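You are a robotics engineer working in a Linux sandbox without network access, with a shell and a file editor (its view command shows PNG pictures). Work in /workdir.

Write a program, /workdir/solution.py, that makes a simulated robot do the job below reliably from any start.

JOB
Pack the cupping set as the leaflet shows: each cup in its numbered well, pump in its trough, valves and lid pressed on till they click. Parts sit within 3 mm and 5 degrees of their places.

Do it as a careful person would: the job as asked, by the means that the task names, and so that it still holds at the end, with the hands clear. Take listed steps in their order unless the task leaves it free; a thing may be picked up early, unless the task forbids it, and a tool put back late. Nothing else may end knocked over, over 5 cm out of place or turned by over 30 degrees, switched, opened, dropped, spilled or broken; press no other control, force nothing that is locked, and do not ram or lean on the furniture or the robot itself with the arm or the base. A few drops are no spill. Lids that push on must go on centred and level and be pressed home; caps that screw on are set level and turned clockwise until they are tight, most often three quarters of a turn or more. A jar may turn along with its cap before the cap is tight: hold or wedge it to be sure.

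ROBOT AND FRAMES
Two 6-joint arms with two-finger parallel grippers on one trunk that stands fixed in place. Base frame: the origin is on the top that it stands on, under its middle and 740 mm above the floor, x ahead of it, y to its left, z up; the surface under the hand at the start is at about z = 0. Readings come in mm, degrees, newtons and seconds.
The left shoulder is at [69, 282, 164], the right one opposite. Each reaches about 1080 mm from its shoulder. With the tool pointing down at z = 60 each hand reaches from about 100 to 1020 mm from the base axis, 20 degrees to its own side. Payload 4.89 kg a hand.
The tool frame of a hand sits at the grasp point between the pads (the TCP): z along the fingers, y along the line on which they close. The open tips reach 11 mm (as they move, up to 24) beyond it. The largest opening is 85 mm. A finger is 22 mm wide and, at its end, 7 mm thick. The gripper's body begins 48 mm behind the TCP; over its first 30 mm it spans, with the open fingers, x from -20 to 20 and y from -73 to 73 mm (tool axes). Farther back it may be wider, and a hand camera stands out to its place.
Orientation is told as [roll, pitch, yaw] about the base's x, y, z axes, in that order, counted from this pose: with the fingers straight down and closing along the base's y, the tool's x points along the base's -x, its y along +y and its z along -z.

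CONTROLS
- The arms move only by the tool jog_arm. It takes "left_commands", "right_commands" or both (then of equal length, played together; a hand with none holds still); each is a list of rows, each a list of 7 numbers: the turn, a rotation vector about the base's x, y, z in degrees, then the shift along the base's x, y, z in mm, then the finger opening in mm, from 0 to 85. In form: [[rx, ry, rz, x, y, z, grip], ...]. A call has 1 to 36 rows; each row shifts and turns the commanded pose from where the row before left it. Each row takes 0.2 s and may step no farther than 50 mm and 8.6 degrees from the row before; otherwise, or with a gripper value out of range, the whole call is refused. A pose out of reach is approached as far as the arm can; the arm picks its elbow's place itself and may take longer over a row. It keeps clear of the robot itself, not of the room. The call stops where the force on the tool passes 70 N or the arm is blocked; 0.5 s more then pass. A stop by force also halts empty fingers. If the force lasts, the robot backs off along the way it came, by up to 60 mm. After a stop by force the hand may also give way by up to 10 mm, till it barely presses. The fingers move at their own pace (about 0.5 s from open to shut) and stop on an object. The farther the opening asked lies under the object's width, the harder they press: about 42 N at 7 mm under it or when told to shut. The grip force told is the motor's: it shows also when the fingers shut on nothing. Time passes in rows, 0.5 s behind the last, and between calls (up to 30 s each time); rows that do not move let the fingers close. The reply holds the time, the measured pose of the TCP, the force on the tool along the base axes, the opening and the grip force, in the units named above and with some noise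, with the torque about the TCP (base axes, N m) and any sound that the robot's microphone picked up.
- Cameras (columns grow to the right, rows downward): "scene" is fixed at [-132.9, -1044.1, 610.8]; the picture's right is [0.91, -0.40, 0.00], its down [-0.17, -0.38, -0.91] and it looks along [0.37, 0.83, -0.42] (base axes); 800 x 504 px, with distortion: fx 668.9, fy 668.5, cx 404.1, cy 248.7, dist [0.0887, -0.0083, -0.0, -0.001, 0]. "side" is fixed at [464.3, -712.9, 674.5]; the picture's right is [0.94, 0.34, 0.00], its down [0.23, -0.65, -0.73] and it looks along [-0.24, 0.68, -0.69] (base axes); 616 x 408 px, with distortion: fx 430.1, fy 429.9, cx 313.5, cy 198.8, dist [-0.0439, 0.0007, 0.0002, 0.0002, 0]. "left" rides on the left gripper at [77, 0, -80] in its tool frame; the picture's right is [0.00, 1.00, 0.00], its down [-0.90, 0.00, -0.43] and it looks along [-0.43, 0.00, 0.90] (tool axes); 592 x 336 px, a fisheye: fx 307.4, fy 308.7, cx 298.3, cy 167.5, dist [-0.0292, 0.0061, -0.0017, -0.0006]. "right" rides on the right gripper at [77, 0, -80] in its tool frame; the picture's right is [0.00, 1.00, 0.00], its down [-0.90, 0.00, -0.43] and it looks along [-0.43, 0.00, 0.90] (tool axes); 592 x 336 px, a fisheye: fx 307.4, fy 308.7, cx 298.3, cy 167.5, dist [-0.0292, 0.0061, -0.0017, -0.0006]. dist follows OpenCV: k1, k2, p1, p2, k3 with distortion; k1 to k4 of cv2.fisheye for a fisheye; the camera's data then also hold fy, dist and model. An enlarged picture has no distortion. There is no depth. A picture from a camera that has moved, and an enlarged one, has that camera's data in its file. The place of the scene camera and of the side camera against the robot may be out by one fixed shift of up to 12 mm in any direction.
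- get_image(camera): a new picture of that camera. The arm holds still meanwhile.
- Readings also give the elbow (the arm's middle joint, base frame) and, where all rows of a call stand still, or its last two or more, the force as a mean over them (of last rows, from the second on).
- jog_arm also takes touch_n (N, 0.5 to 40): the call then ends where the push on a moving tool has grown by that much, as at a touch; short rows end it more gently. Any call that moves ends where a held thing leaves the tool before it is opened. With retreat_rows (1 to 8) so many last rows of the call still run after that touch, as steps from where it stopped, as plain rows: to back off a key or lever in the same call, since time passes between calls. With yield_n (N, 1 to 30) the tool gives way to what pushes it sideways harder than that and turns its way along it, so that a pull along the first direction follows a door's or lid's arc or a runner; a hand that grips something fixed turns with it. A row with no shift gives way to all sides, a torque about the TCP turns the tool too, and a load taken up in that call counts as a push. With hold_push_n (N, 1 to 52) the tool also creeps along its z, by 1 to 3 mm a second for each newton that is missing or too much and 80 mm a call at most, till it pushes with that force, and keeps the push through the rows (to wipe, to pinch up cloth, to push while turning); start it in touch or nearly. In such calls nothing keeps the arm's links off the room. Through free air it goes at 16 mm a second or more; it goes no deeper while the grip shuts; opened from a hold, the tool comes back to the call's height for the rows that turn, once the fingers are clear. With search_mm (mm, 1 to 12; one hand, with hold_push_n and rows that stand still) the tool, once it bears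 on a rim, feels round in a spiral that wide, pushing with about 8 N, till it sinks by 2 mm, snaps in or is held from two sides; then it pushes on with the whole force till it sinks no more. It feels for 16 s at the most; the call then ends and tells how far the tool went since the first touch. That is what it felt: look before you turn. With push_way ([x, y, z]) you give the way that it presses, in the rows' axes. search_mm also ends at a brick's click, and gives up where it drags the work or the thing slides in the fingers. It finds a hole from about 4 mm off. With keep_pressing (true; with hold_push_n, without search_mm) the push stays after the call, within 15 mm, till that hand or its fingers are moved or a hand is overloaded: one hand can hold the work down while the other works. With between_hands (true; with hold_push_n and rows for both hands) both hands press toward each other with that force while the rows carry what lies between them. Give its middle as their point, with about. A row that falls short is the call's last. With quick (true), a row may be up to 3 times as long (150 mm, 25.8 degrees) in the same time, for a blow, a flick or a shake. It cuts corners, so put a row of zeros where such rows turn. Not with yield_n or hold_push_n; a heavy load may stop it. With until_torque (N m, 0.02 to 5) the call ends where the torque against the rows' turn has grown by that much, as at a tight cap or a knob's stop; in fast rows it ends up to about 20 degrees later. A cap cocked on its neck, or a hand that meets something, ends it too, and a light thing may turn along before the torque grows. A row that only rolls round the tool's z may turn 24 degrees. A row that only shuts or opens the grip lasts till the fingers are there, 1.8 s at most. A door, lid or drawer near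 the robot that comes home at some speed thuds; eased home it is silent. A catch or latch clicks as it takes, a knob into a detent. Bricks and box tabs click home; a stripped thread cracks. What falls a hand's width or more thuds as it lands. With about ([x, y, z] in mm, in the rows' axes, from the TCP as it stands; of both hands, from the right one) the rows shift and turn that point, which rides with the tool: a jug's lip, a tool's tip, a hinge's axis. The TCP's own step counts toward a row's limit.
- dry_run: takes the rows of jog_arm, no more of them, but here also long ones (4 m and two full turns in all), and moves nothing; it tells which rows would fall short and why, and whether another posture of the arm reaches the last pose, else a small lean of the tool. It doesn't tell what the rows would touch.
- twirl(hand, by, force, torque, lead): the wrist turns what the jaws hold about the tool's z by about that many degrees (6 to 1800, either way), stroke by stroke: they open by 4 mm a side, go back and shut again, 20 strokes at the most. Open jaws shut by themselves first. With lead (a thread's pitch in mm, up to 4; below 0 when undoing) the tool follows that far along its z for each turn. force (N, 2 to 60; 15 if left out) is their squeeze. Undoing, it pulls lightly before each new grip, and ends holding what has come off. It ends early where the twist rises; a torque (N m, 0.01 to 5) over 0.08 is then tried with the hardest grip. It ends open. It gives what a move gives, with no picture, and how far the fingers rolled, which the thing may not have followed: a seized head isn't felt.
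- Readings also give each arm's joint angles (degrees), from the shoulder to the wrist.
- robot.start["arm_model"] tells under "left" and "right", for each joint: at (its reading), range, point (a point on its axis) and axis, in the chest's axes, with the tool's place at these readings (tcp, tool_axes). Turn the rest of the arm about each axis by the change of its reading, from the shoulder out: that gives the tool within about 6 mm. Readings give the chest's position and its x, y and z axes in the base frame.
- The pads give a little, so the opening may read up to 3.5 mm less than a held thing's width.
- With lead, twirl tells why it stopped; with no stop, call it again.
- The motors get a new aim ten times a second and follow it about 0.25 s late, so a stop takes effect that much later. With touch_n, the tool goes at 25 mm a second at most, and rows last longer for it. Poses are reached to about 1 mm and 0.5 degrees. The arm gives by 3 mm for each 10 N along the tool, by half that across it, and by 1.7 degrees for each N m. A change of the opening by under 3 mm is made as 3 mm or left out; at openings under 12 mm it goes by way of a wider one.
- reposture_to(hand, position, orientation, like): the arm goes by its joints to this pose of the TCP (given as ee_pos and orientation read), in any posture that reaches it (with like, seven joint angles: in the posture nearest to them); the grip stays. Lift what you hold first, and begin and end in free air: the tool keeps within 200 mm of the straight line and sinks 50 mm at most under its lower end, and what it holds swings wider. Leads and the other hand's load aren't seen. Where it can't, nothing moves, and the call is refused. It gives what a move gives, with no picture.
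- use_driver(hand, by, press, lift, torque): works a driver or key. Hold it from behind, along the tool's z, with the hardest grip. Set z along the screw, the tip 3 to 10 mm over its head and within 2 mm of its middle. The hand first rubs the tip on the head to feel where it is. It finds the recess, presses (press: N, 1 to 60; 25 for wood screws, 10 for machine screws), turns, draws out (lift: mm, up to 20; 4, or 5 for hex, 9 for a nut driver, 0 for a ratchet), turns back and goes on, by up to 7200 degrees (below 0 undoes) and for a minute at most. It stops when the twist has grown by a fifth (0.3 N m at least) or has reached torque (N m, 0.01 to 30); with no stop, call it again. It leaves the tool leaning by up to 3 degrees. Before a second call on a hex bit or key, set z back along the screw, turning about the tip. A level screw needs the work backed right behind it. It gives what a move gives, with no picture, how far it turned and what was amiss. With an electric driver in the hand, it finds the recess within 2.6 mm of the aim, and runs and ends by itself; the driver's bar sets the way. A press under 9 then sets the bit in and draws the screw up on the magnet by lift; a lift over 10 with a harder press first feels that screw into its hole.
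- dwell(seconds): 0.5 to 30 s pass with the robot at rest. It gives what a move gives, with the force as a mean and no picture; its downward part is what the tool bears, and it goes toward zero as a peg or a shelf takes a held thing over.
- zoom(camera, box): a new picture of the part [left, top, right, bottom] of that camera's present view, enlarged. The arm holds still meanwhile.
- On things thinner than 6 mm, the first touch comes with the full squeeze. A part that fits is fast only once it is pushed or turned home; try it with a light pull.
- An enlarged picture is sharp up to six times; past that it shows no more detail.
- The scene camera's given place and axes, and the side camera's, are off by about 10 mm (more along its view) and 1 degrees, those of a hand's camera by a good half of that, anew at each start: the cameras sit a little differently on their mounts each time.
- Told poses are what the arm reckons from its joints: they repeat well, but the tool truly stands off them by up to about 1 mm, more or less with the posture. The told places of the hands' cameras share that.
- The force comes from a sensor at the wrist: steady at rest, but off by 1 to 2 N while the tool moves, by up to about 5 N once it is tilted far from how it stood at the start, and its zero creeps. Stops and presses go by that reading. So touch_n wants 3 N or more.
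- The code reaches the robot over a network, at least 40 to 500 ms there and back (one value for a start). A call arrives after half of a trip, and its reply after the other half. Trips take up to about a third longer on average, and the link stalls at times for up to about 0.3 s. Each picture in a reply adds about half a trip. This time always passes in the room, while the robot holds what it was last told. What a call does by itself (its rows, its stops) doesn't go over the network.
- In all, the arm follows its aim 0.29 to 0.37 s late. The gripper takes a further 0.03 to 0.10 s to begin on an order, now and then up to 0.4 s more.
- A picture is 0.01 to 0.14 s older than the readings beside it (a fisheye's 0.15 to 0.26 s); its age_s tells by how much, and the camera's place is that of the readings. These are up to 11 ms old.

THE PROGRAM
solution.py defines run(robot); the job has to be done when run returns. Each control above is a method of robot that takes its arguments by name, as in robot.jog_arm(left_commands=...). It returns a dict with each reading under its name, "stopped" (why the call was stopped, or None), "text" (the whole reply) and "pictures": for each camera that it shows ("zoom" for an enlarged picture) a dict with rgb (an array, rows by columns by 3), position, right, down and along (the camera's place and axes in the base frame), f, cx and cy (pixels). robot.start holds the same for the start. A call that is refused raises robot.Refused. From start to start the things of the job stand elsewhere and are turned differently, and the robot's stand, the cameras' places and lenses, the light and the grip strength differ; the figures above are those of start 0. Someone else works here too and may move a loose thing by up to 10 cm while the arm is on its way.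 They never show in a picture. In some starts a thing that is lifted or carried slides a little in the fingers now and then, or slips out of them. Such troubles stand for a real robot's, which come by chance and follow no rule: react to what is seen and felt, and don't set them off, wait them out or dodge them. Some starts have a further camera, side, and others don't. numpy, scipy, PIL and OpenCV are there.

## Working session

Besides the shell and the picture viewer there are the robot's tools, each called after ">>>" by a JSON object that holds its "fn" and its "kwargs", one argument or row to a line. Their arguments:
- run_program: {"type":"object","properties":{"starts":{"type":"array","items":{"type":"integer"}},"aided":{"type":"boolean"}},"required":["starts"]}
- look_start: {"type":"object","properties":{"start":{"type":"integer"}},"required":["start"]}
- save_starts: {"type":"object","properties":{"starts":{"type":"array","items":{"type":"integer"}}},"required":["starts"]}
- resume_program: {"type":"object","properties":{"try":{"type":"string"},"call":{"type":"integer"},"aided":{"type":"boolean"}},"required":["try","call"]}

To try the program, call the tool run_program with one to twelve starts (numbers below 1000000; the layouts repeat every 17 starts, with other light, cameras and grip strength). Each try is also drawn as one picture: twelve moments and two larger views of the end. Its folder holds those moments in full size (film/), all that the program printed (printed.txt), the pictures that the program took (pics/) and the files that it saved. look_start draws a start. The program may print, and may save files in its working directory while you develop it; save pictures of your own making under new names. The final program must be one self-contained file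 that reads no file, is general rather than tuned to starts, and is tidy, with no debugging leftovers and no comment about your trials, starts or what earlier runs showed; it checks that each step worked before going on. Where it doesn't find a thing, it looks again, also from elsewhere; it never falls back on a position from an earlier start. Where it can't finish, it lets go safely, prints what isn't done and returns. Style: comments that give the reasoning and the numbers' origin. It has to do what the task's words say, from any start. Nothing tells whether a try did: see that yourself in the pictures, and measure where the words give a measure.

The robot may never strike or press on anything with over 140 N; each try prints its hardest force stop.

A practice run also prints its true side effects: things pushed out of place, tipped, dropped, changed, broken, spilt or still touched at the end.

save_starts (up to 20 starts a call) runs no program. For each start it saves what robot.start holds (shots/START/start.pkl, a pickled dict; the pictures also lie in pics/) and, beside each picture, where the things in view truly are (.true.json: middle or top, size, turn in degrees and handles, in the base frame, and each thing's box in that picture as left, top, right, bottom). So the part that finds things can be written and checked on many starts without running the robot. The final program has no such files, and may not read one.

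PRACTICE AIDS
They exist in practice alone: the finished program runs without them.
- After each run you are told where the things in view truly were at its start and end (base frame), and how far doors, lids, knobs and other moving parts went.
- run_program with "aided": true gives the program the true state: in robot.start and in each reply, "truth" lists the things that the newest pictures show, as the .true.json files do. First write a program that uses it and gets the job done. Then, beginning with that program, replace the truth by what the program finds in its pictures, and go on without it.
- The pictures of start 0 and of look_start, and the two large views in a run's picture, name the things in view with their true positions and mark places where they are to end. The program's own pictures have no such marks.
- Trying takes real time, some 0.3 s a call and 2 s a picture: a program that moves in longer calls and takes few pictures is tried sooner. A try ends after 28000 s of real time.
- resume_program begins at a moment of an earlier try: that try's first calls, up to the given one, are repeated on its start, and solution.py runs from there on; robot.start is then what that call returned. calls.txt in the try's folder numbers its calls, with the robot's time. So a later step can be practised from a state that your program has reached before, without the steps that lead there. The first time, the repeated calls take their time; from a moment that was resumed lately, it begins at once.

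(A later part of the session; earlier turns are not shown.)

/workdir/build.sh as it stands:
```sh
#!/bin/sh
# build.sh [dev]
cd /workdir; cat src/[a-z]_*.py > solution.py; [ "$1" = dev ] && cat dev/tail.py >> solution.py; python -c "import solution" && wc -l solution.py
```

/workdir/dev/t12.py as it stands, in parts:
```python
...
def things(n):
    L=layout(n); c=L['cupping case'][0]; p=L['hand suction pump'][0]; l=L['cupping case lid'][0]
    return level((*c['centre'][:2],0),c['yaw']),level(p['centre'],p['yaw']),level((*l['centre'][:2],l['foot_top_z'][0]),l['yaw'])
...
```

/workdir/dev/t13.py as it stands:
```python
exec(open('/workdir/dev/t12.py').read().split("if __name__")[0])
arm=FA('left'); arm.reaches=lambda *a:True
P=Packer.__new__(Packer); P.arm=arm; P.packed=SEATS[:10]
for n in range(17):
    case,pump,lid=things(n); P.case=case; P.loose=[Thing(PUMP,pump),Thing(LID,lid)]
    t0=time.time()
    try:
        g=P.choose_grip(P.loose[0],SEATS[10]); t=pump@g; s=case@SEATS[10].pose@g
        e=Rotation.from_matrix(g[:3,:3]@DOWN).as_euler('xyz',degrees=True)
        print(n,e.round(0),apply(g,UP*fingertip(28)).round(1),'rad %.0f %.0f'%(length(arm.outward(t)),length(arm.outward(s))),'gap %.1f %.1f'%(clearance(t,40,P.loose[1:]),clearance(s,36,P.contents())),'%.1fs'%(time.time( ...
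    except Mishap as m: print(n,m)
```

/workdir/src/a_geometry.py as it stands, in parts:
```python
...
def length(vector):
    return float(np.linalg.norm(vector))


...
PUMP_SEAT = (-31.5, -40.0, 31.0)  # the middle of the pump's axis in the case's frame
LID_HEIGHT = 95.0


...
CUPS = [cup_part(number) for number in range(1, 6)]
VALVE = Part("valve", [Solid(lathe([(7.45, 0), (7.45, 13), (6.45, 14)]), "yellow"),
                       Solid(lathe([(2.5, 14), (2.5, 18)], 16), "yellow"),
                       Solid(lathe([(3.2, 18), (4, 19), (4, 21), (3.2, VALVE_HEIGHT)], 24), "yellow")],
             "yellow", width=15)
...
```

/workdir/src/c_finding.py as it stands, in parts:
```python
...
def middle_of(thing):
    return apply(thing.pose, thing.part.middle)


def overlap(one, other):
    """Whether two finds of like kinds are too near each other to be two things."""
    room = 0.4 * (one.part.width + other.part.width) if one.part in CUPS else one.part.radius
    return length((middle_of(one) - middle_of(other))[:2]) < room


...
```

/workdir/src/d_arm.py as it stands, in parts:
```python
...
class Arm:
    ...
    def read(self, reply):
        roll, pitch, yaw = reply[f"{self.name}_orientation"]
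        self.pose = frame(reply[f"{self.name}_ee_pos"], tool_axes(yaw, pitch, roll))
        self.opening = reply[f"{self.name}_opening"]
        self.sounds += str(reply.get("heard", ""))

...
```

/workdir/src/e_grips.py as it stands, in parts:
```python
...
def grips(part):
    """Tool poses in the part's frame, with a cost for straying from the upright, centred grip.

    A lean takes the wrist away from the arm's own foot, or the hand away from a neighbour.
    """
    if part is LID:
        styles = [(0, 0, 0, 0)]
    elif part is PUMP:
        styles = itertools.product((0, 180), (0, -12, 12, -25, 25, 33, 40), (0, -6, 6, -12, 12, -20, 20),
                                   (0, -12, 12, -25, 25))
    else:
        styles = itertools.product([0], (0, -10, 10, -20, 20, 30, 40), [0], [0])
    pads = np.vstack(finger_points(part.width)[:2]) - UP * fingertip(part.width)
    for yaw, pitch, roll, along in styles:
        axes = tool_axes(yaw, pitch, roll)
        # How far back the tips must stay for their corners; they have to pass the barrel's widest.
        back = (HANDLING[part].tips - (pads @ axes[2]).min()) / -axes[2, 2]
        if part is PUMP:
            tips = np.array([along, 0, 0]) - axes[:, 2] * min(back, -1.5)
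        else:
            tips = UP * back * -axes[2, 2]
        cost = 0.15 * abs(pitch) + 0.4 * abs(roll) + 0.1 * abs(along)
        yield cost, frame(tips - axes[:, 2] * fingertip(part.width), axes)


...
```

View /workdir/view/a.png

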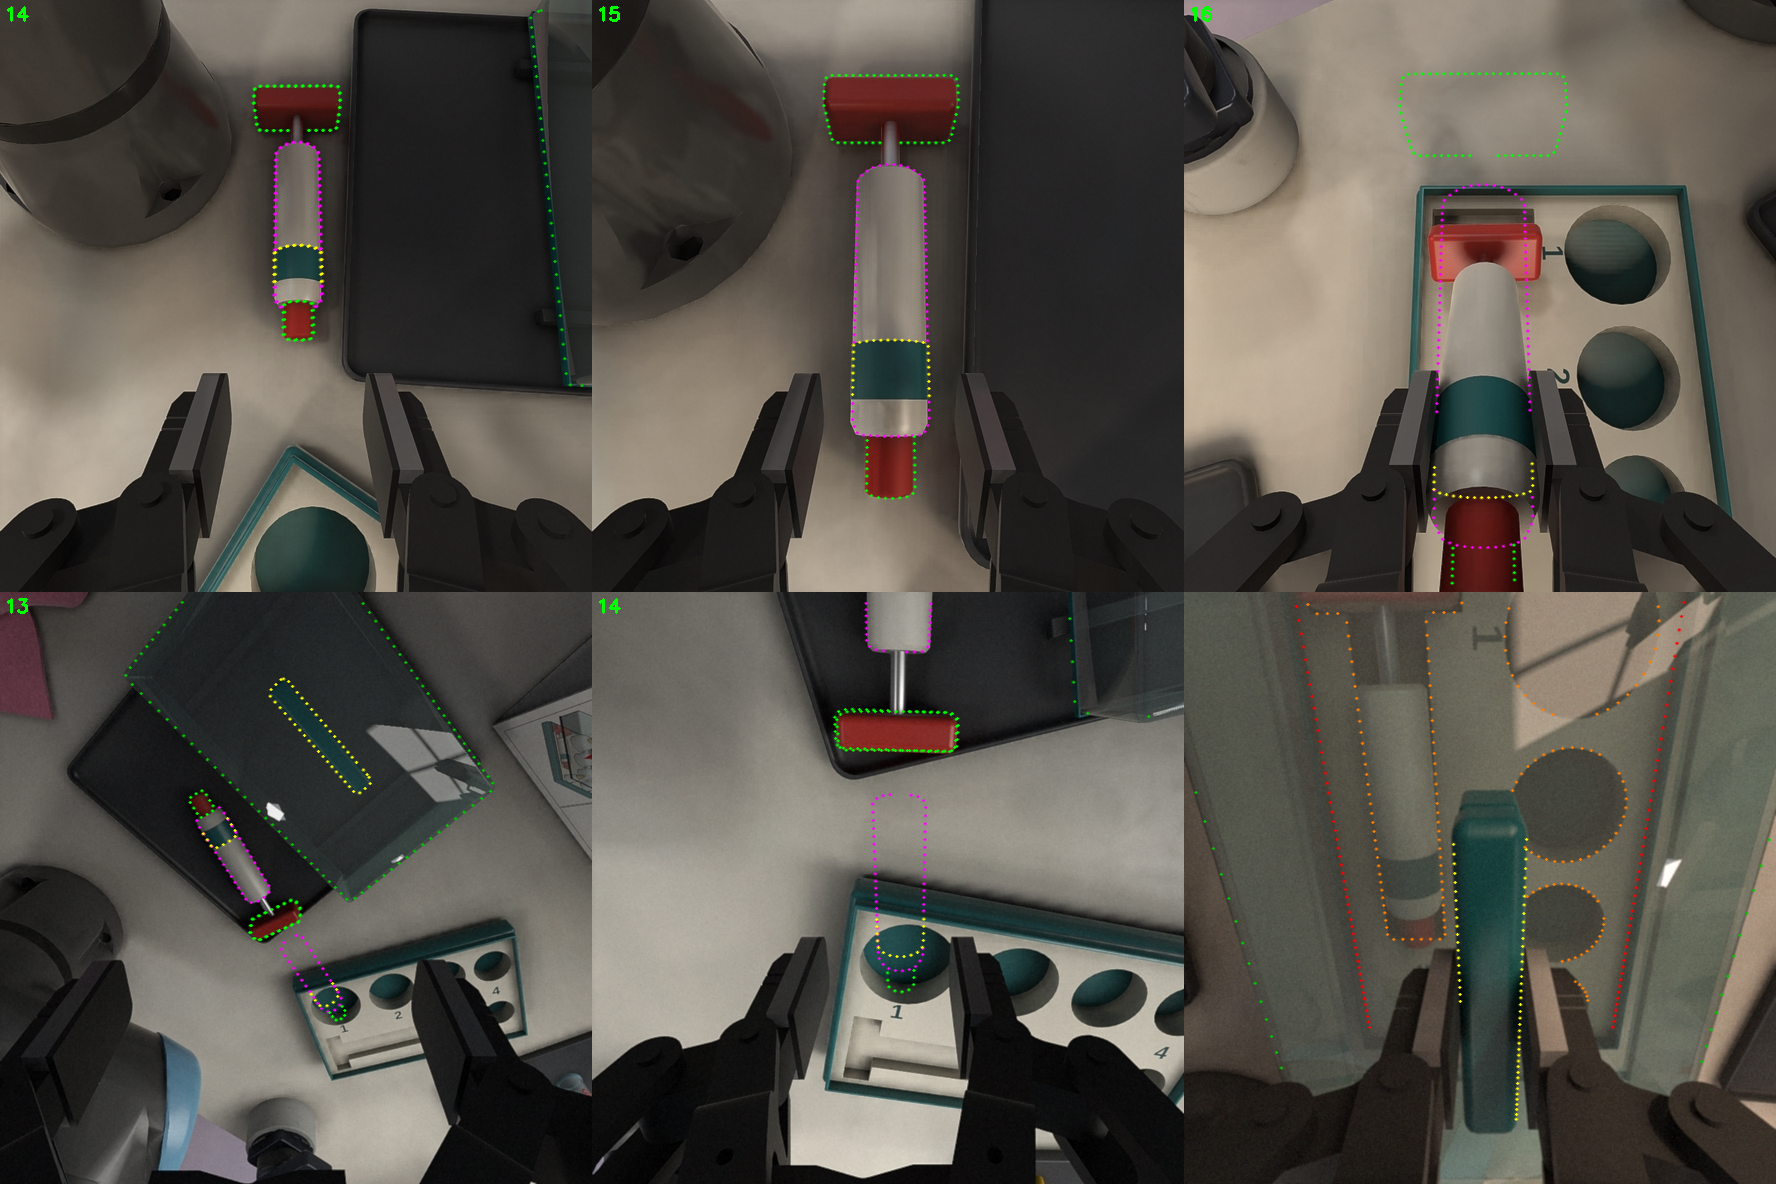

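```bash
cd /workdir; python - <<'EOF'
p='src/e_grips.py'; s=open(p).read()
s=s.replace("(0, -12, 12, -25, 25, 33, 40), (0, -6, 6, -12, 12, -20, 20),\n                                   (0, -12, 12, -25, 25))","(0, -12, 12, -25, 25, 33, 40, 46), (0, -6, 6, -12, 12, -20, 20),\n                                   (0, -8, 8, -14, 14))")
s=s.replace("""            tips = np.array([along, 0, 0]) - axes[:, 2] * min(back, -1.5)""","""            # Held far from its centre of mass, it swings. Leaning pads bear on their lower half.
            tips = np.array([PUMP_BALANCE + along + 9 * axes[0, 2], 0, 0]) - axes[:, 2] * min(back, -1.5)""")
s=s.replace("0.1 * abs(along)","0.25 * abs(along)")
open(p,'w').write(s)
p='src/a_geometry.py'; s=open(p).read()
s=s.replace("LID_HEIGHT = 95.0\n","PUMP_BALANCE = -7.0  # the heavy handle draws its centre of mass this far back\nLID_HEIGHT = 95.0\n")
open(p,'w').write(s)
p='src/c_finding.py'; s=open(p).read()
s=s.replace('''    """Whether two finds of like kinds are too near each other to be two things."""
    room = 0.4 * (one.part.width + other.part.width) if one.part in CUPS else one.part.radius
    return length((middle_of(one) - middle_of(other))[:2]) < room''','''    """Whether two finds of like kinds cannot be two things: there is one pump, one lid, one case."""
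    room = 0.4 * (one.part.width + other.part.width) if one.part in CUPS + [VALVE] else np.inf
    return length((middle_of(one) - middle_of(other))[:2]) < room''')
open(p,'w').write(s)
EOF
python dev/t13.py
```

```text
0 [  0. -25.   0.] [-1.6  0.  -3.4] rad 272 348 gap 10.0 10.0 1.4s
1 [ 0. 46.  0.] [-14.6   0.   -1. ] rad 262 526 gap 10.0 9.6 0.3s
2 [ 0. 40.  0.] [-13.7   0.   -1.1] rad 274 481 gap 5.2 10.0 1.0s
3 [  0.  12. 180.] [-3.9 -0.  -5.7] rad 307 388 gap 10.0 10.0 1.8s
4 [  0.  12. 180.] [-3.9 -0.  -5.7] rad 281 437 gap 10.0 10.0 1.6s
5 [ 0. 33.  0.] [-13.2   0.   -2. ] rad 294 570 gap 10.0 10.0 1.3s
6 [  0. -25.   0.] [-1.6  0.  -3.4] rad 268 403 gap 10.0 10.0 1.2s
7 [  0.  40. 180.] [-0.3 -0.  -1.1] rad 277 384 gap 10.0 8.1 1.2s
8 [  0.  25. 180.] [-1.6 -0.  -3.4] rad 292 610 gap 10.0 10.0 1.5s
9 [ 0. 25.  0.] [-12.4   0.   -3.4] rad 277 496 gap 5.9 10.0 1.3s
10 [0. 0. 0.] [-7.  0. -8.] rad 279 570 gap 10.0 10.0 1.9s
11 [ 0. 33.  0.] [-13.2   0.   -2. ] rad 293 596 gap 10.0 10.0 1.4s
12 [ 0. 25.  0.] [-12.4   0.   -3.4] rad 303 635 gap 10.0 10.0 1.2s
13 [ 0. 40.  0.] [-13.7   0.   -1.1] rad 282 388 gap 10.0 10.0 1.2s
14 [  0. -12. 180.] [-10.1   0.   -5.7] rad 301 512 gap 9.8 10.0 1.6s
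15 [  0.   0. 180.] [-7.  0. -8.] rad 272 541 gap 10.0 10.0 1.8s
16 [ 0. 25.  0.] [-12.4   0.   -3.4] rad 271 524 gap 5.3 10.0 0.8s
```

```bash
cd /workdir; ./build.sh dev
```

```text
1314 solution.py
```

>>> {"fn": "run_program", "kwargs": {
  "starts": [7,18,19,20,21,22,23,25,26,27,28,29],
  "aided": true
}}

```text
start 7: the program ran to its end; ended at 621 s after 440 calls; force stops 0; side effects: none; picture: runs/022_start7/film.png
truly, at the start (base frame, mm): cupping case middle [349.0, 21.0, 17.0], turned -18.0 degrees; largest suction cup middle [411.0, -355.0, 36.0], turned -89.0 degrees; large suction cup middle [408.0, -195.0, 36.0], turned -89.0 degrees; middle suction cup middle [325.0, -321.0, 36.0], turned -89.0 degrees; small suction cup middle [415.0, -275.0, 36.0], turned -89.0 degrees; smallest suction cup middle [329.0, -221.0, 36.0], turned -89.0 degrees; hand suction pump middle [255.0, 353.0, 18.0], turned -113.0 degrees; yellow valve middle [228.0, -186.0, 15.0], turned 91.0 degrees; yellow valve middle [229.0, -232.0, 15.0], turned 91.0 degrees; yellow valve middle [230.0, -278.0, 15.0], turned 91.0 degrees; yellow valve middle [230.0, -324.0, 15.0], turned 91.0 degrees; yellow valve middle [231.0, -370.0, 15.0], turned 91.0 degrees; cupping case lid middle [478.0, 378.0, 60.0], turned 169.0 degrees; cupping set leaflet middle [628.0, -35.0, 133.0], turned -89.0 degrees; black cupping tray middle [315.0, -276.0, 6.0], turned -89.0 degrees; black pump tray middle [353.0, 355.0, 7.0], turned -91.0 degrees
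truly, at the end (base frame, mm): cupping case middle [349.0, 21.0, 17.0], turned -18.0 degrees; largest suction cup middle [276.0, 82.0, 38.0], turned -106.0 degrees; large suction cup middle [342.0, 61.0, 38.0], turned -91.0 degrees; middle suction cup middle [402.0, 42.0, 38.0], turned -96.0 degrees; small suction cup middle [455.0, 26.0, 38.0], turned -47.0 degrees; smallest suction cup middle [432.0, -43.0, 38.0], turned -92.0 degrees; hand suction pump middle [305.0, -9.0, 31.0], turned -18.0 degrees; yellow valve middle [276.0, 82.0, 73.0], turned 88.0 degrees; yellow valve middle [342.0, 61.0, 73.0], turned 99.0 degrees; yellow valve middle [402.0, 42.0, 73.0], turned 82.0 degrees; yellow valve middle [455.0, 26.0, 73.0], turned 88.0 degrees; yellow valve middle [432.0, -43.0, 73.0], turned 89.0 degrees; cupping case lid middle [349.0, 21.0, 74.0], turned 162.0 degrees; yellow t-shirt middle [293.0, -571.0, 32.0], its own corners (two of the hem, then the upper outer ends) [[214.0, -575.0, 1.0], [286.0, -567.0, 1.0], [342.0, -669.0, 1.0], [238.0, -494.0, 1.0]], the middle of its top edge [377.0, -594.0, 5.0], 20% lying open; pink towel middle [310.0, 681.0, 17.0], its own corners [[334.0, 695.0, 3.0], [239.0, 767.0, 4.0], [253.0, 540.0, 3.0], [443.0, 613.0, 5.0]], 43% lying open; black pump tray middle [353.0, 355.0, 7.0], turned -91.0 degrees
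89 the cup 1 left the fingers; trying again
621 The cupping set is packed.

start 18: the program ran to its end; ended at 550 s after 716 calls; force stops 0; side effects: none; picture: runs/022_start18/film.png
truly, at the start (base frame, mm): cupping case middle [258.0, 98.0, 17.0], turned -30.0 degrees; largest suction cup middle [380.0, -323.0, 36.0], turned -103.0 degrees; large suction cup middle [416.0, -168.0, 36.0], turned -103.0 degrees; middle suction cup middle [305.0, -270.0, 36.0], turned -103.0 degrees; small suction cup middle [403.0, -247.0, 36.0], turned -103.0 degrees; smallest suction cup middle [333.0, -174.0, 36.0], turned -103.0 degrees; hand suction pump middle [184.0, 371.0, 14.0], turned -87.0 degrees; yellow valve middle [244.0, -115.0, 15.0], turned 77.0 degrees; yellow valve middle [233.0, -160.0, 15.0], turned 77.0 degrees; yellow valve middle [223.0, -204.0, 15.0], turned 77.0 degrees; yellow valve middle [212.0, -249.0, 15.0], turned 77.0 degrees; yellow valve middle [202.0, -294.0, 15.0], turned 77.0 degrees; cupping case lid middle [421.0, 398.0, 62.0], turned -91.0 degrees; black pump tray middle [366.0, 399.0, 7.0], turned -91.0 degrees; cupping set leaflet middle [634.0, 98.0, 133.0], turned -90.0 degrees; black cupping tray middle [306.0, -224.0, 6.0], turned -103.0 degrees
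truly, at the end (base frame, mm): cupping case middle [258.0, 98.0, 17.0], turned -30.0 degrees; largest suction cup middle [201.0, 174.0, 38.0], turned -94.0 degrees; large suction cup middle [260.0, 139.0, 38.0], turned -103.0 degrees; middle suction cup middle [314.0, 107.0, 38.0], turned -104.0 degrees; small suction cup middle [361.0, 79.0, 38.0], turned -91.0 degrees; smallest suction cup middle [325.0, 17.0, 38.0], turned -103.0 degrees; hand suction pump middle [184.0, 371.0, 14.0], turned -87.0 degrees; yellow valve middle [201.0, 174.0, 73.0], turned 76.0 degrees; yellow valve middle [233.0, -160.0, 15.0], turned 77.0 degrees; yellow valve middle [223.0, -204.0, 15.0], turned 77.0 degrees; yellow valve middle [212.0, -249.0, 15.0], turned 77.0 degrees; yellow valve middle [202.0, -294.0, 15.0], turned 77.0 degrees; cupping case lid middle [421.0, 398.0, 62.0], turned -91.0 degrees; black pump tray middle [366.0, 399.0, 7.0], turned -91.0 degrees; pink towel middle [310.0, 731.0, 17.0], its own corners [[334.0, 745.0, 3.0], [239.0, 817.0, 4.0], [253.0, 590.0, 3.0], [443.0, 663.0, 5.0]], 43% lying open
243 the cup 4 is no longer under the fingers; trying again
394 there is no room to grip the valve; trying again
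421 there is no room to grip the valve; trying again
421 there is no room to grip the valve; trying again
421 there is no room to grip the valve; trying again
421 there is no room to grip the valve; trying again
421 there is no room to grip the valve; trying again
421 Not finished (a step failed again and again). Still to pack: valve 2, valve 3, valve 4, valve 5, pump, lid.

start 19: the program ran to its end; ended at 657 s after 471 calls; force stops 0; side effects: none; picture: runs/022_start19/film.png
truly, at the start (base frame, mm): cupping case middle [320.0, 130.0, 17.0], turned 22.0 degrees; largest suction cup middle [412.0, -243.0, 36.0], turned -92.0 degrees; large suction cup middle [418.0, -83.0, 36.0], turned -92.0 degrees; middle suction cup middle [329.0, -205.0, 36.0], turned -92.0 degrees; small suction cup middle [420.0, -163.0, 36.0], turned -92.0 degrees; smallest suction cup middle [337.0, -105.0, 36.0], turned -92.0 degrees; hand suction pump middle [275.0, 465.0, 18.0], turned 100.0 degrees; yellow valve middle [239.0, -64.0, 15.0], turned 88.0 degrees; yellow valve middle [237.0, -110.0, 15.0], turned 88.0 degrees; yellow valve middle [235.0, -156.0, 15.0], turned 88.0 degrees; yellow valve middle [234.0, -202.0, 15.0], turned 88.0 degrees; yellow valve middle [232.0, -248.0, 15.0], turned 88.0 degrees; cupping case lid middle [410.0, 445.0, 62.0], turned -90.0 degrees; cupping set leaflet middle [633.0, 155.0, 133.0], turned -93.0 degrees; black pump tray middle [355.0, 445.0, 7.0], turned -90.0 degrees; pink towel middle [310.0, 781.0, 17.0], its own corners [[334.0, 795.0, 3.0], [239.0, 867.0, 4.0], [253.0, 640.0, 3.0], [443.0, 713.0, 5.0]], 43% lying open
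truly, at the end (base frame, mm): cupping case middle [320.0, 130.0, 17.0], turned 22.0 degrees; largest suction cup middle [225.0, 132.0, 38.0], turned -71.0 degrees; large suction cup middle [288.0, 157.0, 38.0], turned -100.0 degrees; middle suction cup middle [348.0, 180.0, 38.0], turned -85.0 degrees; small suction cup middle [399.0, 200.0, 38.0], turned -56.0 degrees; smallest suction cup middle [426.0, 134.0, 38.0], turned -85.0 degrees; hand suction pump middle [306.0, 81.0, 31.0], turned 21.0 degrees; yellow valve middle [225.0, 132.0, 73.0], turned 80.0 degrees; yellow valve middle [288.0, 157.0, 73.0], turned 95.0 degrees; yellow valve middle [348.0, 180.0, 73.0], turned 94.0 degrees; yellow valve middle [399.0, 200.0, 73.0], turned 94.0 degrees; yellow valve middle [426.0, 134.0, 73.0], turned 80.0 degrees; cupping case lid middle [320.0, 130.0, 74.0], turned -158.0 degrees; yellow t-shirt middle [293.0, -471.0, 32.0], its own corners (two of the hem, then the upper outer ends) [[214.0, -475.0, 1.0], [286.0, -467.0, 1.0], [342.0, -569.0, 1.0], [238.0, -394.0, 1.0]], the middle of its top edge [377.0, -494.0, 5.0], 20% lying open; black pump tray middle [356.0, 445.0, 7.0], turned -90.0 degrees; pink towel middle [310.0, 781.0, 17.0], its own corners [[334.0, 795.0, 3.0], [239.0, 867.0, 4.0], [253.0, 640.0, 3.0], [443.0, 713.0, 5.0]], 43% lying open
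514 the fingers met something on their way down to the pump; trying again
539 the fingers met something on their way down to the pump; trying again
657 The cupping set is packed.

start 20: the program ran to its end; ended at 263 s after 323 calls; force stops 0; side effects: cup is still touched; picture: runs/022_start20/film.png
truly, at the start (base frame, mm): cupping case middle [333.0, 230.0, 17.0], turned -176.0 degrees; largest suction cup middle [379.0, -177.0, 36.0], turned -93.0 degrees; large suction cup middle [388.0, -17.0, 36.0], turned -93.0 degrees; middle suction cup middle [296.0, -137.0, 36.0], turned -93.0 degrees; small suction cup middle [388.0, -97.0, 36.0], turned -93.0 degrees; smallest suction cup middle [307.0, -37.0, 36.0], turned -93.0 degrees; hand suction pump middle [268.0, 573.0, 18.0], turned -105.0 degrees; yellow valve middle [209.0, 5.0, 15.0], turned 87.0 degrees; yellow valve middle [206.0, -40.0, 15.0], turned 87.0 degrees; yellow valve middle [204.0, -86.0, 15.0], turned 87.0 degrees; yellow valve middle [201.0, -132.0, 15.0], turned 87.0 degrees; yellow valve middle [198.0, -178.0, 15.0], turned 87.0 degrees; cupping case lid middle [441.0, 529.0, 59.0], turned -88.0 degrees; black pump tray middle [355.0, 545.0, 7.0], turned -90.0 degrees; cupping set leaflet middle [635.0, 240.0, 133.0], turned -90.0 degrees; black cupping tray middle [288.0, -91.0, 6.0], turned -93.0 degrees
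truly, at the end (base frame, mm): cupping case middle [333.0, 230.0, 17.0], turned -176.0 degrees; largest suction cup middle [423.0, 201.0, 38.0], turned -109.0 degrees; large suction cup middle [355.0, 196.0, 38.0], turned -91.0 degrees; middle suction cup middle [292.0, 191.0, 38.0], turned -73.0 degrees; small suction cup middle [237.0, 187.0, 38.0], turned -136.0 degrees; smallest suction cup middle [307.0, -37.0, 195.0], turned -94.0 degrees; hand suction pump middle [268.0, 573.0, 18.0], turned -105.0 degrees; yellow valve middle [209.0, 5.0, 15.0], turned 87.0 degrees; yellow valve middle [206.0, -40.0, 15.0], turned 87.0 degrees; yellow valve middle [204.0, -86.0, 15.0], turned 87.0 degrees; yellow valve middle [201.0, -132.0, 15.0], turned 87.0 degrees; yellow valve middle [198.0, -178.0, 15.0], turned 87.0 degrees; cupping case lid middle [441.0, 529.0, 59.0], turned -88.0 degrees; black cupping tray middle [288.0, -91.0, 6.0], turned -93.0 degrees; black pump tray middle [355.0, 545.0, 7.0], turned -90.0 degrees; yellow t-shirt middle [293.0, -371.0, 32.0], its own corners (two of the hem, then the upper outer ends) [[214.0, -375.0, 1.0], [286.0, -367.0, 1.0], [342.0, -469.0, 1.0], [238.0, -294.0, 1.0]], the middle of its top edge [377.0, -394.0, 5.0], 20% lying open
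78 the cup 1 is no longer under the fingers; trying again
252 there is no room to set the cup 5 down; trying again
256 there is no room to set the cup 5 down; trying again
256 there is no room to set the cup 5 down; trying again
256 there is no room to set the cup 5 down; trying again
256 there is no room to set the cup 5 down; trying again
256 there is no room to set the cup 5 down; trying again
256 Not finished (a step failed again and again). Still to pack: cup 5, valve 1, valve 2, valve 3, valve 4, valve 5, pump, lid.

start 21: the program ran to its end; ended at 671 s after 441 calls; force stops 0; side effects: none; picture: runs/022_start21/film.png
truly, at the start (base frame, mm): cupping case middle [267.0, 75.0, 17.0], turned 173.0 degrees; largest suction cup middle [416.0, -375.0, 36.0], turned -99.0 degrees; large suction cup middle [440.0, -217.0, 36.0], turned -99.0 degrees; middle suction cup middle [337.0, -327.0, 36.0], turned -99.0 degrees; small suction cup middle [433.0, -297.0, 36.0], turned -99.0 degrees; smallest suction cup middle [357.0, -229.0, 36.0], turned -99.0 degrees; hand suction pump middle [245.0, 270.0, 18.0], turned 93.0 degrees; yellow valve middle [264.0, -177.0, 15.0], turned 81.0 degrees; yellow valve middle [257.0, -223.0, 15.0], turned 81.0 degrees; yellow valve middle [250.0, -268.0, 15.0], turned 81.0 degrees; yellow valve middle [243.0, -314.0, 15.0], turned 81.0 degrees; yellow valve middle [236.0, -359.0, 15.0], turned 81.0 degrees; cupping case lid middle [450.0, 313.0, 58.0], turned -90.0 degrees; cupping set leaflet middle [635.0, 40.0, 133.0], turned -90.0 degrees; black pump tray middle [355.0, 345.0, 7.0], turned -90.0 degrees; black cupping tray middle [334.0, -281.0, 6.0], turned -99.0 degrees
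truly, at the end (base frame, mm): cupping case middle [268.0, 75.0, 17.0], turned 173.0 degrees; largest suction cup middle [350.0, 30.0, 38.0], turned -62.0 degrees; large suction cup middle [282.0, 38.0, 38.0], turned -104.0 degrees; middle suction cup middle [220.0, 45.0, 38.0], turned -104.0 degrees; small suction cup middle [165.0, 51.0, 38.0], turned -59.0 degrees; smallest suction cup middle [174.0, 123.0, 38.0], turned -106.0 degrees; hand suction pump middle [304.0, 111.0, 31.0], turned 172.0 degrees; yellow valve middle [350.0, 30.0, 73.0], turned 75.0 degrees; yellow valve middle [282.0, 38.0, 73.0], turned 74.0 degrees; yellow valve middle [220.0, 45.0, 73.0], turned 74.0 degrees; yellow valve middle [165.0, 51.0, 73.0], turned 76.0 degrees; yellow valve middle [174.0, 123.0, 73.0], turned 75.0 degrees; cupping case lid middle [268.0, 75.0, 74.0], turned -7.0 degrees; yellow t-shirt middle [293.0, -571.0, 32.0], its own corners (two of the hem, then the upper outer ends) [[214.0, -575.0, 1.0], [286.0, -567.0, 1.0], [342.0, -669.0, 1.0], [238.0, -494.0, 1.0]], the middle of its top edge [377.0, -594.0, 5.0], 20% lying open; pink towel middle [310.0, 681.0, 17.0], its own corners [[334.0, 695.0, 3.0], [239.0, 767.0, 4.0], [253.0, 540.0, 3.0], [443.0, 613.0, 5.0]], 43% lying open; black pump tray middle [355.0, 345.0, 7.0], turned -90.0 degrees
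671 The cupping set is packed.

start 22: the program ran to its end; ended at 861 s after 696 calls; force stops 0; side effects: none; picture: runs/022_start22/film.png
truly, at the start (base frame, mm): cupping case middle [322.0, 28.0, 17.0], turned -8.0 degrees; largest suction cup middle [402.0, -350.0, 36.0], turned -98.0 degrees; large suction cup middle [423.0, -192.0, 36.0], turned -98.0 degrees; middle suction cup middle [322.0, -304.0, 36.0], turned -98.0 degrees; small suction cup middle [417.0, -272.0, 36.0], turned -98.0 degrees; smallest suction cup middle [340.0, -206.0, 36.0], turned -98.0 degrees; hand suction pump middle [271.0, 379.0, 18.0], turned -77.0 degrees; yellow valve middle [246.0, -156.0, 15.0], turned 82.0 degrees; yellow valve middle [240.0, -201.0, 15.0], turned 82.0 degrees; yellow valve middle [234.0, -247.0, 15.0], turned 82.0 degrees; yellow valve middle [228.0, -293.0, 15.0], turned 82.0 degrees; yellow valve middle [222.0, -338.0, 15.0], turned 82.0 degrees; cupping case lid middle [481.0, 428.0, 57.0], turned 177.0 degrees; cupping set leaflet middle [635.0, 40.0, 133.0], turned -90.0 degrees; black cupping tray middle [318.0, -258.0, 6.0], turned -98.0 degrees; black pump tray middle [363.0, 359.0, 7.0], turned -94.0 degrees
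truly, at the end (base frame, mm): cupping case middle [322.0, 28.0, 17.0], turned -8.0 degrees; largest suction cup middle [240.0, 77.0, 38.0], turned -115.0 degrees; large suction cup middle [308.0, 67.0, 38.0], turned -104.0 degrees; middle suction cup middle [371.0, 59.0, 38.0], turned -88.0 degrees; small suction cup middle [425.0, 50.0, 38.0], turned -57.0 degrees; smallest suction cup middle [415.0, -20.0, 38.0], turned -90.0 degrees; hand suction pump middle [271.0, 379.0, 18.0], turned -77.0 degrees; yellow valve middle [240.0, 77.0, 73.0], turned 75.0 degrees; yellow valve middle [308.0, 67.0, 73.0], turned 90.0 degrees; yellow valve middle [371.0, 59.0, 73.0], turned 71.0 degrees; yellow valve middle [462.0, 97.0, 7.0], turned 32.0 degrees; yellow valve middle [425.0, 50.0, 73.0], turned 90.0 degrees; cupping case lid middle [481.0, 428.0, 57.0], turned 177.0 degrees; black pump tray middle [363.0, 359.0, 7.0], turned -94.0 degrees; pink towel middle [310.0, 681.0, 17.0], its own corners [[334.0, 695.0, 3.0], [239.0, 767.0, 4.0], [253.0, 540.0, 3.0], [443.0, 613.0, 5.0]], 43% lying open
416 the valve cannot be made out in the fingers; trying again
443 the valve is not under the fingers; trying again
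545 the valve is no longer under the fingers; trying again
622 the valve is never where it was last seen; trying again
712 the valve is never where it was last seen; trying again
773 the valve is never where it was last seen; trying again
830 the valve is never where it was last seen; trying again
858 the valve is no longer under the fingers; trying again
861 Not finished (a step failed again and again). Still to pack: valve 5, pump, lid.

start 23: the program ran to its end; ended at 636 s after 417 calls; force stops 0; side effects: none; picture: runs/022_start23/film.png
truly, at the start (base frame, mm): cupping case middle [339.0, 28.0, 17.0], turned -19.0 degrees; largest suction cup middle [415.0, -350.0, 36.0], turned -93.0 degrees; large suction cup middle [424.0, -191.0, 36.0], turned -93.0 degrees; middle suction cup middle [332.0, -311.0, 36.0], turned -93.0 degrees; small suction cup middle [425.0, -271.0, 36.0], turned -93.0 degrees; smallest suction cup middle [343.0, -211.0, 36.0], turned -93.0 degrees; hand suction pump middle [257.0, 339.0, 18.0], turned 84.0 degrees; yellow valve middle [245.0, -169.0, 15.0], turned 87.0 degrees; yellow valve middle [242.0, -215.0, 15.0], turned 87.0 degrees; yellow valve middle [240.0, -261.0, 15.0], turned 87.0 degrees; yellow valve middle [237.0, -307.0, 15.0], turned 87.0 degrees; yellow valve middle [235.0, -353.0, 15.0], turned 87.0 degrees; cupping case lid middle [413.0, 314.0, 62.0], turned -94.0 degrees; cupping set leaflet middle [637.0, 16.0, 133.0], turned -88.0 degrees; black cupping tray middle [325.0, -266.0, 6.0], turned -93.0 degrees; black pump tray middle [358.0, 318.0, 7.0], turned -94.0 degrees
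truly, at the end (base frame, mm): cupping case middle [339.0, 28.0, 17.0], turned -19.0 degrees; largest suction cup middle [267.0, 91.0, 38.0], turned -108.0 degrees; large suction cup middle [333.0, 68.0, 38.0], turned -100.0 degrees; middle suction cup middle [392.0, 48.0, 38.0], turned -94.0 degrees; small suction cup middle [444.0, 30.0, 38.0], turned -55.0 degrees; smallest suction cup middle [421.0, -38.0, 38.0], turned -93.0 degrees; hand suction pump middle [296.0, 1.0, 31.0], turned -18.0 degrees; yellow valve middle [267.0, 91.0, 73.0], turned 85.0 degrees; yellow valve middle [333.0, 68.0, 73.0], turned 84.0 degrees; yellow valve middle [392.0, 48.0, 73.0], turned 83.0 degrees; yellow valve middle [444.0, 30.0, 73.0], turned 83.0 degrees; yellow valve middle [421.0, -38.0, 73.0], turned 84.0 degrees; cupping case lid middle [339.0, 28.0, 74.0], turned -19.0 degrees; yellow t-shirt middle [293.0, -571.0, 32.0], its own corners (two of the hem, then the upper outer ends) [[214.0, -575.0, 1.0], [286.0, -567.0, 1.0], [342.0, -669.0, 1.0], [238.0, -494.0, 1.0]], the middle of its top edge [377.0, -594.0, 5.0], 20% lying open; pink towel middle [310.0, 681.0, 17.0], its own corners [[334.0, 695.0, 3.0], [239.0, 767.0, 4.0], [253.0, 540.0, 3.0], [443.0, 613.0, 5.0]], 43% lying open; black pump tray middle [358.0, 318.0, 7.0], turned -94.0 degrees
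636 The cupping set is packed.

start 25: the program ran to its end; ended at 515 s after 379 calls; force stops 0; side effects: cup valve is still touched; picture: runs/022_start25/film.png
truly, at the start (base frame, mm): cupping case middle [363.0, 16.0, 17.0], turned 163.0 degrees; largest suction cup middle [383.0, -380.0, 36.0], turned -101.0 degrees; large suction cup middle [413.0, -223.0, 36.0], turned -101.0 degrees; middle suction cup middle [306.0, -330.0, 36.0], turned -101.0 degrees; small suction cup middle [403.0, -303.0, 36.0], turned -101.0 degrees; smallest suction cup middle [330.0, -233.0, 36.0], turned -101.0 degrees; hand suction pump middle [269.0, 336.0, 18.0], turned 93.0 degrees; yellow valve middle [238.0, -178.0, 15.0], turned 79.0 degrees; yellow valve middle [230.0, -223.0, 15.0], turned 79.0 degrees; yellow valve middle [221.0, -268.0, 15.0], turned 79.0 degrees; yellow valve middle [213.0, -313.0, 15.0], turned 79.0 degrees; yellow valve middle [204.0, -359.0, 15.0], turned 79.0 degrees; cupping case lid middle [466.0, 405.0, 60.0], turned 15.0 degrees; cupping set leaflet middle [639.0, 41.0, 133.0], turned -90.0 degrees; black pump tray middle [354.0, 362.0, 7.0], turned -88.0 degrees; black cupping tray middle [305.0, -284.0, 6.0], turned -101.0 degrees
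truly, at the end (base frame, mm): cupping case middle [363.0, 16.0, 17.0], turned 163.0 degrees; largest suction cup middle [438.0, -44.0, 38.0], turned -122.0 degrees; large suction cup middle [371.0, -24.0, 38.0], turned -115.0 degrees; middle suction cup middle [311.0, -6.0, 38.0], turned -72.0 degrees; small suction cup middle [257.0, 10.0, 38.0], turned -58.0 degrees; smallest suction cup middle [278.0, 79.0, 38.0], turned -103.0 degrees; hand suction pump middle [269.0, 336.0, 18.0], turned 93.0 degrees; yellow valve middle [438.0, -44.0, 73.0], turned 77.0 degrees; yellow valve middle [371.0, -24.0, 73.0], turned 79.0 degrees; yellow valve middle [311.0, -6.0, 73.0], turned 78.0 degrees; yellow valve middle [257.0, 10.0, 73.0], turned 85.0 degrees; yellow valve middle [278.0, 79.0, 202.0], turned 78.0 degrees; cupping case lid middle [466.0, 405.0, 60.0], turned 15.0 degrees; black pump tray middle [354.0, 362.0, 7.0], turned -88.0 degrees; cupping set leaflet middle [639.0, 41.0, 133.0], turned -90.0 degrees; pink towel middle [310.0, 681.0, 17.0], its own corners [[334.0, 695.0, 3.0], [239.0, 767.0, 4.0], [253.0, 540.0, 3.0], [443.0, 613.0, 5.0]], 43% lying open
474 cup 5 cannot be made out in its well; trying again
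482 cup 5 cannot be made out in its well; trying again
490 cup 5 cannot be made out in its well; trying again
498 cup 5 cannot be made out in its well; trying again
505 cup 5 cannot be made out in its well; trying again
513 cup 5 cannot be made out in its well; trying again
515 Not finished (a step failed again and again). Still to pack: valve 5, pump, lid.

start 26: the program ran to its end; ended at 840 s after 457 calls; force stops 0; side effects: none; picture: runs/022_start26/film.png
truly, at the start (base frame, mm): cupping case middle [281.0, 38.0, 17.0], turned 20.0 degrees; largest suction cup middle [402.0, -397.0, 36.0], turned -106.0 degrees; large suction cup middle [445.0, -243.0, 36.0], turned -106.0 degrees; middle suction cup middle [330.0, -340.0, 36.0], turned -106.0 degrees; small suction cup middle [428.0, -321.0, 36.0], turned -106.0 degrees; smallest suction cup middle [361.0, -245.0, 36.0], turned -106.0 degrees; hand suction pump middle [279.0, 344.0, 18.0], turned -93.0 degrees; yellow valve middle [275.0, -183.0, 15.0], turned 74.0 degrees; yellow valve middle [262.0, -227.0, 15.0], turned 74.0 degrees; yellow valve middle [250.0, -271.0, 15.0], turned 74.0 degrees; yellow valve middle [238.0, -316.0, 15.0], turned 74.0 degrees; yellow valve middle [225.0, -360.0, 15.0], turned 74.0 degrees; cupping case lid middle [419.0, 332.0, 62.0], turned -93.0 degrees; cupping set leaflet middle [634.0, 0.0, 133.0], turned -90.0 degrees; black pump tray middle [364.0, 335.0, 7.0], turned -93.0 degrees; black cupping tray middle [332.0, -294.0, 6.0], turned -106.0 degrees
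truly, at the end (base frame, mm): cupping case middle [281.0, 38.0, 17.0], turned 20.0 degrees; largest suction cup middle [184.0, 41.0, 38.0], turned -31.0 degrees; large suction cup middle [250.0, 67.0, 38.0], turned -114.0 degrees; middle suction cup middle [308.0, 88.0, 38.0], turned -86.0 degrees; small suction cup middle [361.0, 107.0, 38.0], turned -57.0 degrees; smallest suction cup middle [386.0, 39.0, 38.0], turned -86.0 degrees; hand suction pump middle [265.0, -11.0, 31.0], turned 20.0 degrees; yellow valve middle [184.0, 41.0, 73.0], turned 80.0 degrees; yellow valve middle [250.0, 67.0, 73.0], turned 79.0 degrees; yellow valve middle [308.0, 88.0, 73.0], turned 81.0 degrees; yellow valve middle [361.0, 107.0, 73.0], turned 79.0 degrees; yellow valve middle [386.0, 39.0, 73.0], turned 80.0 degrees; cupping case lid middle [281.0, 38.0, 74.0], turned -160.0 degrees; yellow t-shirt middle [293.0, -571.0, 32.0], its own corners (two of the hem, then the upper outer ends) [[214.0, -575.0, 1.0], [286.0, -567.0, 1.0], [342.0, -669.0, 1.0], [238.0, -494.0, 1.0]], the middle of its top edge [377.0, -594.0, 5.0], 20% lying open; pink towel middle [310.0, 681.0, 17.0], its own corners [[334.0, 695.0, 3.0], [239.0, 767.0, 4.0], [253.0, 540.0, 3.0], [443.0, 613.0, 5.0]], 43% lying open; black pump tray middle [364.0, 335.0, 7.0], turned -93.0 degrees
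840 The cupping set is packed.

start 27: the program ran to its end; ended at 693 s after 430 calls; force stops 0; side effects: none; picture: runs/022_start27/film.png
truly, at the start (base frame, mm): cupping case middle [309.0, -52.0, 17.0], turned 21.0 degrees; largest suction cup middle [424.0, -471.0, 36.0], turned -94.0 degrees; large suction cup middle [434.0, -311.0, 36.0], turned -94.0 degrees; middle suction cup middle [341.0, -430.0, 36.0], turned -94.0 degrees; small suction cup middle [434.0, -391.0, 36.0], turned -94.0 degrees; smallest suction cup middle [353.0, -331.0, 36.0], turned -94.0 degrees; hand suction pump middle [264.0, 237.0, 18.0], turned 96.0 degrees; yellow valve middle [255.0, -287.0, 15.0], turned 86.0 degrees; yellow valve middle [252.0, -333.0, 15.0], turned 86.0 degrees; yellow valve middle [249.0, -379.0, 15.0], turned 86.0 degrees; yellow valve middle [246.0, -425.0, 15.0], turned 86.0 degrees; yellow valve middle [243.0, -471.0, 15.0], turned 86.0 degrees; cupping case lid middle [461.0, 336.0, 57.0], turned -9.0 degrees; cupping set leaflet middle [626.0, -42.0, 133.0], turned -88.0 degrees; black cupping tray middle [334.0, -385.0, 6.0], turned -94.0 degrees; black pump tray middle [352.0, 264.0, 7.0], turned -92.0 degrees
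truly, at the end (base frame, mm): cupping case middle [309.0, -52.0, 17.0], turned 21.0 degrees; largest suction cup middle [214.0, -49.0, 38.0], turned -72.0 degrees; large suction cup middle [278.0, -25.0, 38.0], turned -85.0 degrees; middle suction cup middle [337.0, -2.0, 38.0], turned -68.0 degrees; small suction cup middle [390.0, 16.0, 38.0], turned -44.0 degrees; smallest suction cup middle [415.0, -51.0, 38.0], turned -58.0 degrees; hand suction pump middle [294.0, -101.0, 31.0], turned 20.0 degrees; yellow valve middle [214.0, -49.0, 73.0], turned 93.0 degrees; yellow valve middle [278.0, -25.0, 73.0], turned 95.0 degrees; yellow valve middle [337.0, -2.0, 73.0], turned 94.0 degrees; yellow valve middle [390.0, 16.0, 73.0], turned 91.0 degrees; yellow valve middle [415.0, -51.0, 73.0], turned 92.0 degrees; cupping case lid middle [309.0, -52.0, 74.0], turned 21.0 degrees; pink towel middle [309.0, 581.0, 17.0], its own corners [[334.0, 595.0, 3.0], [238.0, 667.0, 4.0], [253.0, 440.0, 3.0], [443.0, 513.0, 5.0]], 43% lying open; yellow t-shirt middle [293.0, -671.0, 32.0], its own corners (two of the hem, then the upper outer ends) [[214.0, -675.0, 1.0], [286.0, -667.0, 1.0], [343.0, -769.0, 1.0], [238.0, -594.0, 1.0]], the middle of its top edge [377.0, -693.0, 5.0], 20% lying open; black cupping tray middle [334.0, -385.0, 6.0], turned -94.0 degrees
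172 the right arm fell short; trying again
693 The cupping set is packed.

start 28: the program ran to its end; ended at 803 s after 460 calls; force stops 0; side effects: none; picture: runs/022_start28/film.png
truly, at the start (base frame, mm): cupping case middle [369.0, 28.0, 17.0], turned -1.0 degrees; largest suction cup middle [385.0, -371.0, 36.0], turned -94.0 degrees; large suction cup middle [395.0, -211.0, 36.0], turned -94.0 degrees; middle suction cup middle [302.0, -330.0, 36.0], turned -94.0 degrees; small suction cup middle [395.0, -291.0, 36.0], turned -94.0 degrees; smallest suction cup middle [314.0, -231.0, 36.0], turned -94.0 degrees; hand suction pump middle [263.0, 330.0, 18.0], turned -95.0 degrees; yellow valve middle [216.0, -187.0, 15.0], turned 86.0 degrees; yellow valve middle [213.0, -233.0, 15.0], turned 86.0 degrees; yellow valve middle [210.0, -279.0, 15.0], turned 86.0 degrees; yellow valve middle [207.0, -325.0, 15.0], turned 86.0 degrees; yellow valve middle [204.0, -371.0, 15.0], turned 86.0 degrees; cupping case lid middle [514.0, 386.0, 60.0], turned -171.0 degrees; cupping set leaflet middle [627.0, 1.0, 133.0], turned -86.0 degrees; black pump tray middle [371.0, 369.0, 7.0], turned -90.0 degrees; black cupping tray middle [295.0, -285.0, 6.0], turned -94.0 degrees
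truly, at the end (base frame, mm): cupping case middle [369.0, 28.0, 17.0], turned -1.0 degrees; largest suction cup middle [282.0, 67.0, 38.0], turned -93.0 degrees; large suction cup middle [351.0, 65.0, 38.0], turned -100.0 degrees; middle suction cup middle [415.0, 63.0, 38.0], turned -122.0 degrees; small suction cup middle [470.0, 61.0, 38.0], turned -142.0 degrees; smallest suction cup middle [467.0, -10.0, 38.0], turned -95.0 degrees; hand suction pump middle [337.0, -11.0, 31.0], turned -1.0 degrees; yellow valve middle [282.0, 67.0, 73.0], turned 86.0 degrees; yellow valve middle [351.0, 65.0, 73.0], turned 85.0 degrees; yellow valve middle [415.0, 63.0, 73.0], turned 86.0 degrees; yellow valve middle [470.0, 61.0, 73.0], turned 86.0 degrees; yellow valve middle [467.0, -10.0, 73.0], turned 82.0 degrees; cupping case lid middle [369.0, 28.0, 74.0], turned 179.0 degrees; yellow t-shirt middle [293.0, -571.0, 32.0], its own corners (two of the hem, then the upper outer ends) [[214.0, -575.0, 1.0], [286.0, -567.0, 1.0], [342.0, -669.0, 1.0], [238.0, -494.0, 1.0]], the middle of its top edge [377.0, -594.0, 5.0], 20% lying open; pink towel middle [310.0, 681.0, 17.0], its own corners [[334.0, 695.0, 3.0], [239.0, 767.0, 4.0], [253.0, 540.0, 3.0], [443.0, 613.0, 5.0]], 43% lying open; black pump tray middle [371.0, 369.0, 7.0], turned -90.0 degrees
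196 the cup 3 left the fingers; trying again
214 the cup 3 is no longer under the fingers; trying again
802 The cupping set is packed.

start 29: the program ran to its end; ended at 665 s after 439 calls; force stops 0; side effects: none; picture: runs/022_start29/film.png
truly, at the start (base frame, mm): cupping case middle [346.0, -58.0, 17.0], turned -18.0 degrees; largest suction cup middle [406.0, -463.0, 36.0], turned -90.0 degrees; large suction cup middle [405.0, -303.0, 36.0], turned -90.0 degrees; middle suction cup middle [321.0, -428.0, 36.0], turned -90.0 degrees; small suction cup middle [411.0, -383.0, 36.0], turned -90.0 degrees; smallest suction cup middle [325.0, -328.0, 36.0], turned -90.0 degrees; hand suction pump middle [181.0, 249.0, 14.0], turned -80.0 degrees; yellow valve middle [225.0, -291.0, 15.0], turned 90.0 degrees; yellow valve middle [225.0, -337.0, 15.0], turned 90.0 degrees; yellow valve middle [226.0, -383.0, 15.0], turned 90.0 degrees; yellow valve middle [226.0, -429.0, 15.0], turned 90.0 degrees; yellow valve middle [226.0, -475.0, 15.0], turned 90.0 degrees; cupping case lid middle [506.0, 300.0, 59.0], turned -166.0 degrees; cupping set leaflet middle [630.0, -149.0, 133.0], turned -91.0 degrees; yellow t-shirt middle [293.0, -671.0, 32.0], its own corners (two of the hem, then the upper outer ends) [[214.0, -675.0, 1.0], [286.0, -667.0, 1.0], [342.0, -769.0, 1.0], [238.0, -594.0, 1.0]], the middle of its top edge [377.0, -694.0, 5.0], 20% lying open; black pump tray middle [371.0, 238.0, 7.0], turned -89.0 degrees
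truly, at the end (base frame, mm): cupping case middle [346.0, -58.0, 17.0], turned -18.0 degrees; largest suction cup middle [274.0, 4.0, 38.0], turned -108.0 degrees; large suction cup middle [339.0, -17.0, 38.0], turned -89.0 degrees; middle suction cup middle [399.0, -36.0, 38.0], turned -93.0 degrees; small suction cup middle [451.0, -54.0, 38.0], turned -48.0 degrees; smallest suction cup middle [430.0, -122.0, 38.0], turned -91.0 degrees; hand suction pump middle [303.0, -86.0, 31.0], turned -18.0 degrees; yellow valve middle [274.0, 4.0, 73.0], turned 87.0 degrees; yellow valve middle [339.0, -17.0, 73.0], turned 86.0 degrees; yellow valve middle [399.0, -36.0, 73.0], turned 88.0 degrees; yellow valve middle [451.0, -54.0, 73.0], turned 88.0 degrees; yellow valve middle [430.0, -122.0, 73.0], turned 88.0 degrees; cupping case lid middle [346.0, -58.0, 74.0], turned 162.0 degrees; pink towel middle [310.0, 581.0, 17.0], its own corners [[334.0, 595.0, 3.0], [239.0, 667.0, 4.0], [253.0, 440.0, 3.0], [443.0, 513.0, 5.0]], 43% lying open; yellow t-shirt middle [293.0, -671.0, 32.0], its own corners (two of the hem, then the upper outer ends) [[214.0, -675.0, 1.0], [286.0, -667.0, 1.0], [342.0, -769.0, 1.0], [238.0, -594.0, 1.0]], the middle of its top edge [377.0, -694.0, 5.0], 20% lying open; black cupping tray middle [311.0, -383.0, 6.0], turned -90.0 degrees
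511 cup 5 cannot be made out in its well; trying again
520 cup 5 cannot be made out in its well; trying again
665 The cupping set is packed.
```

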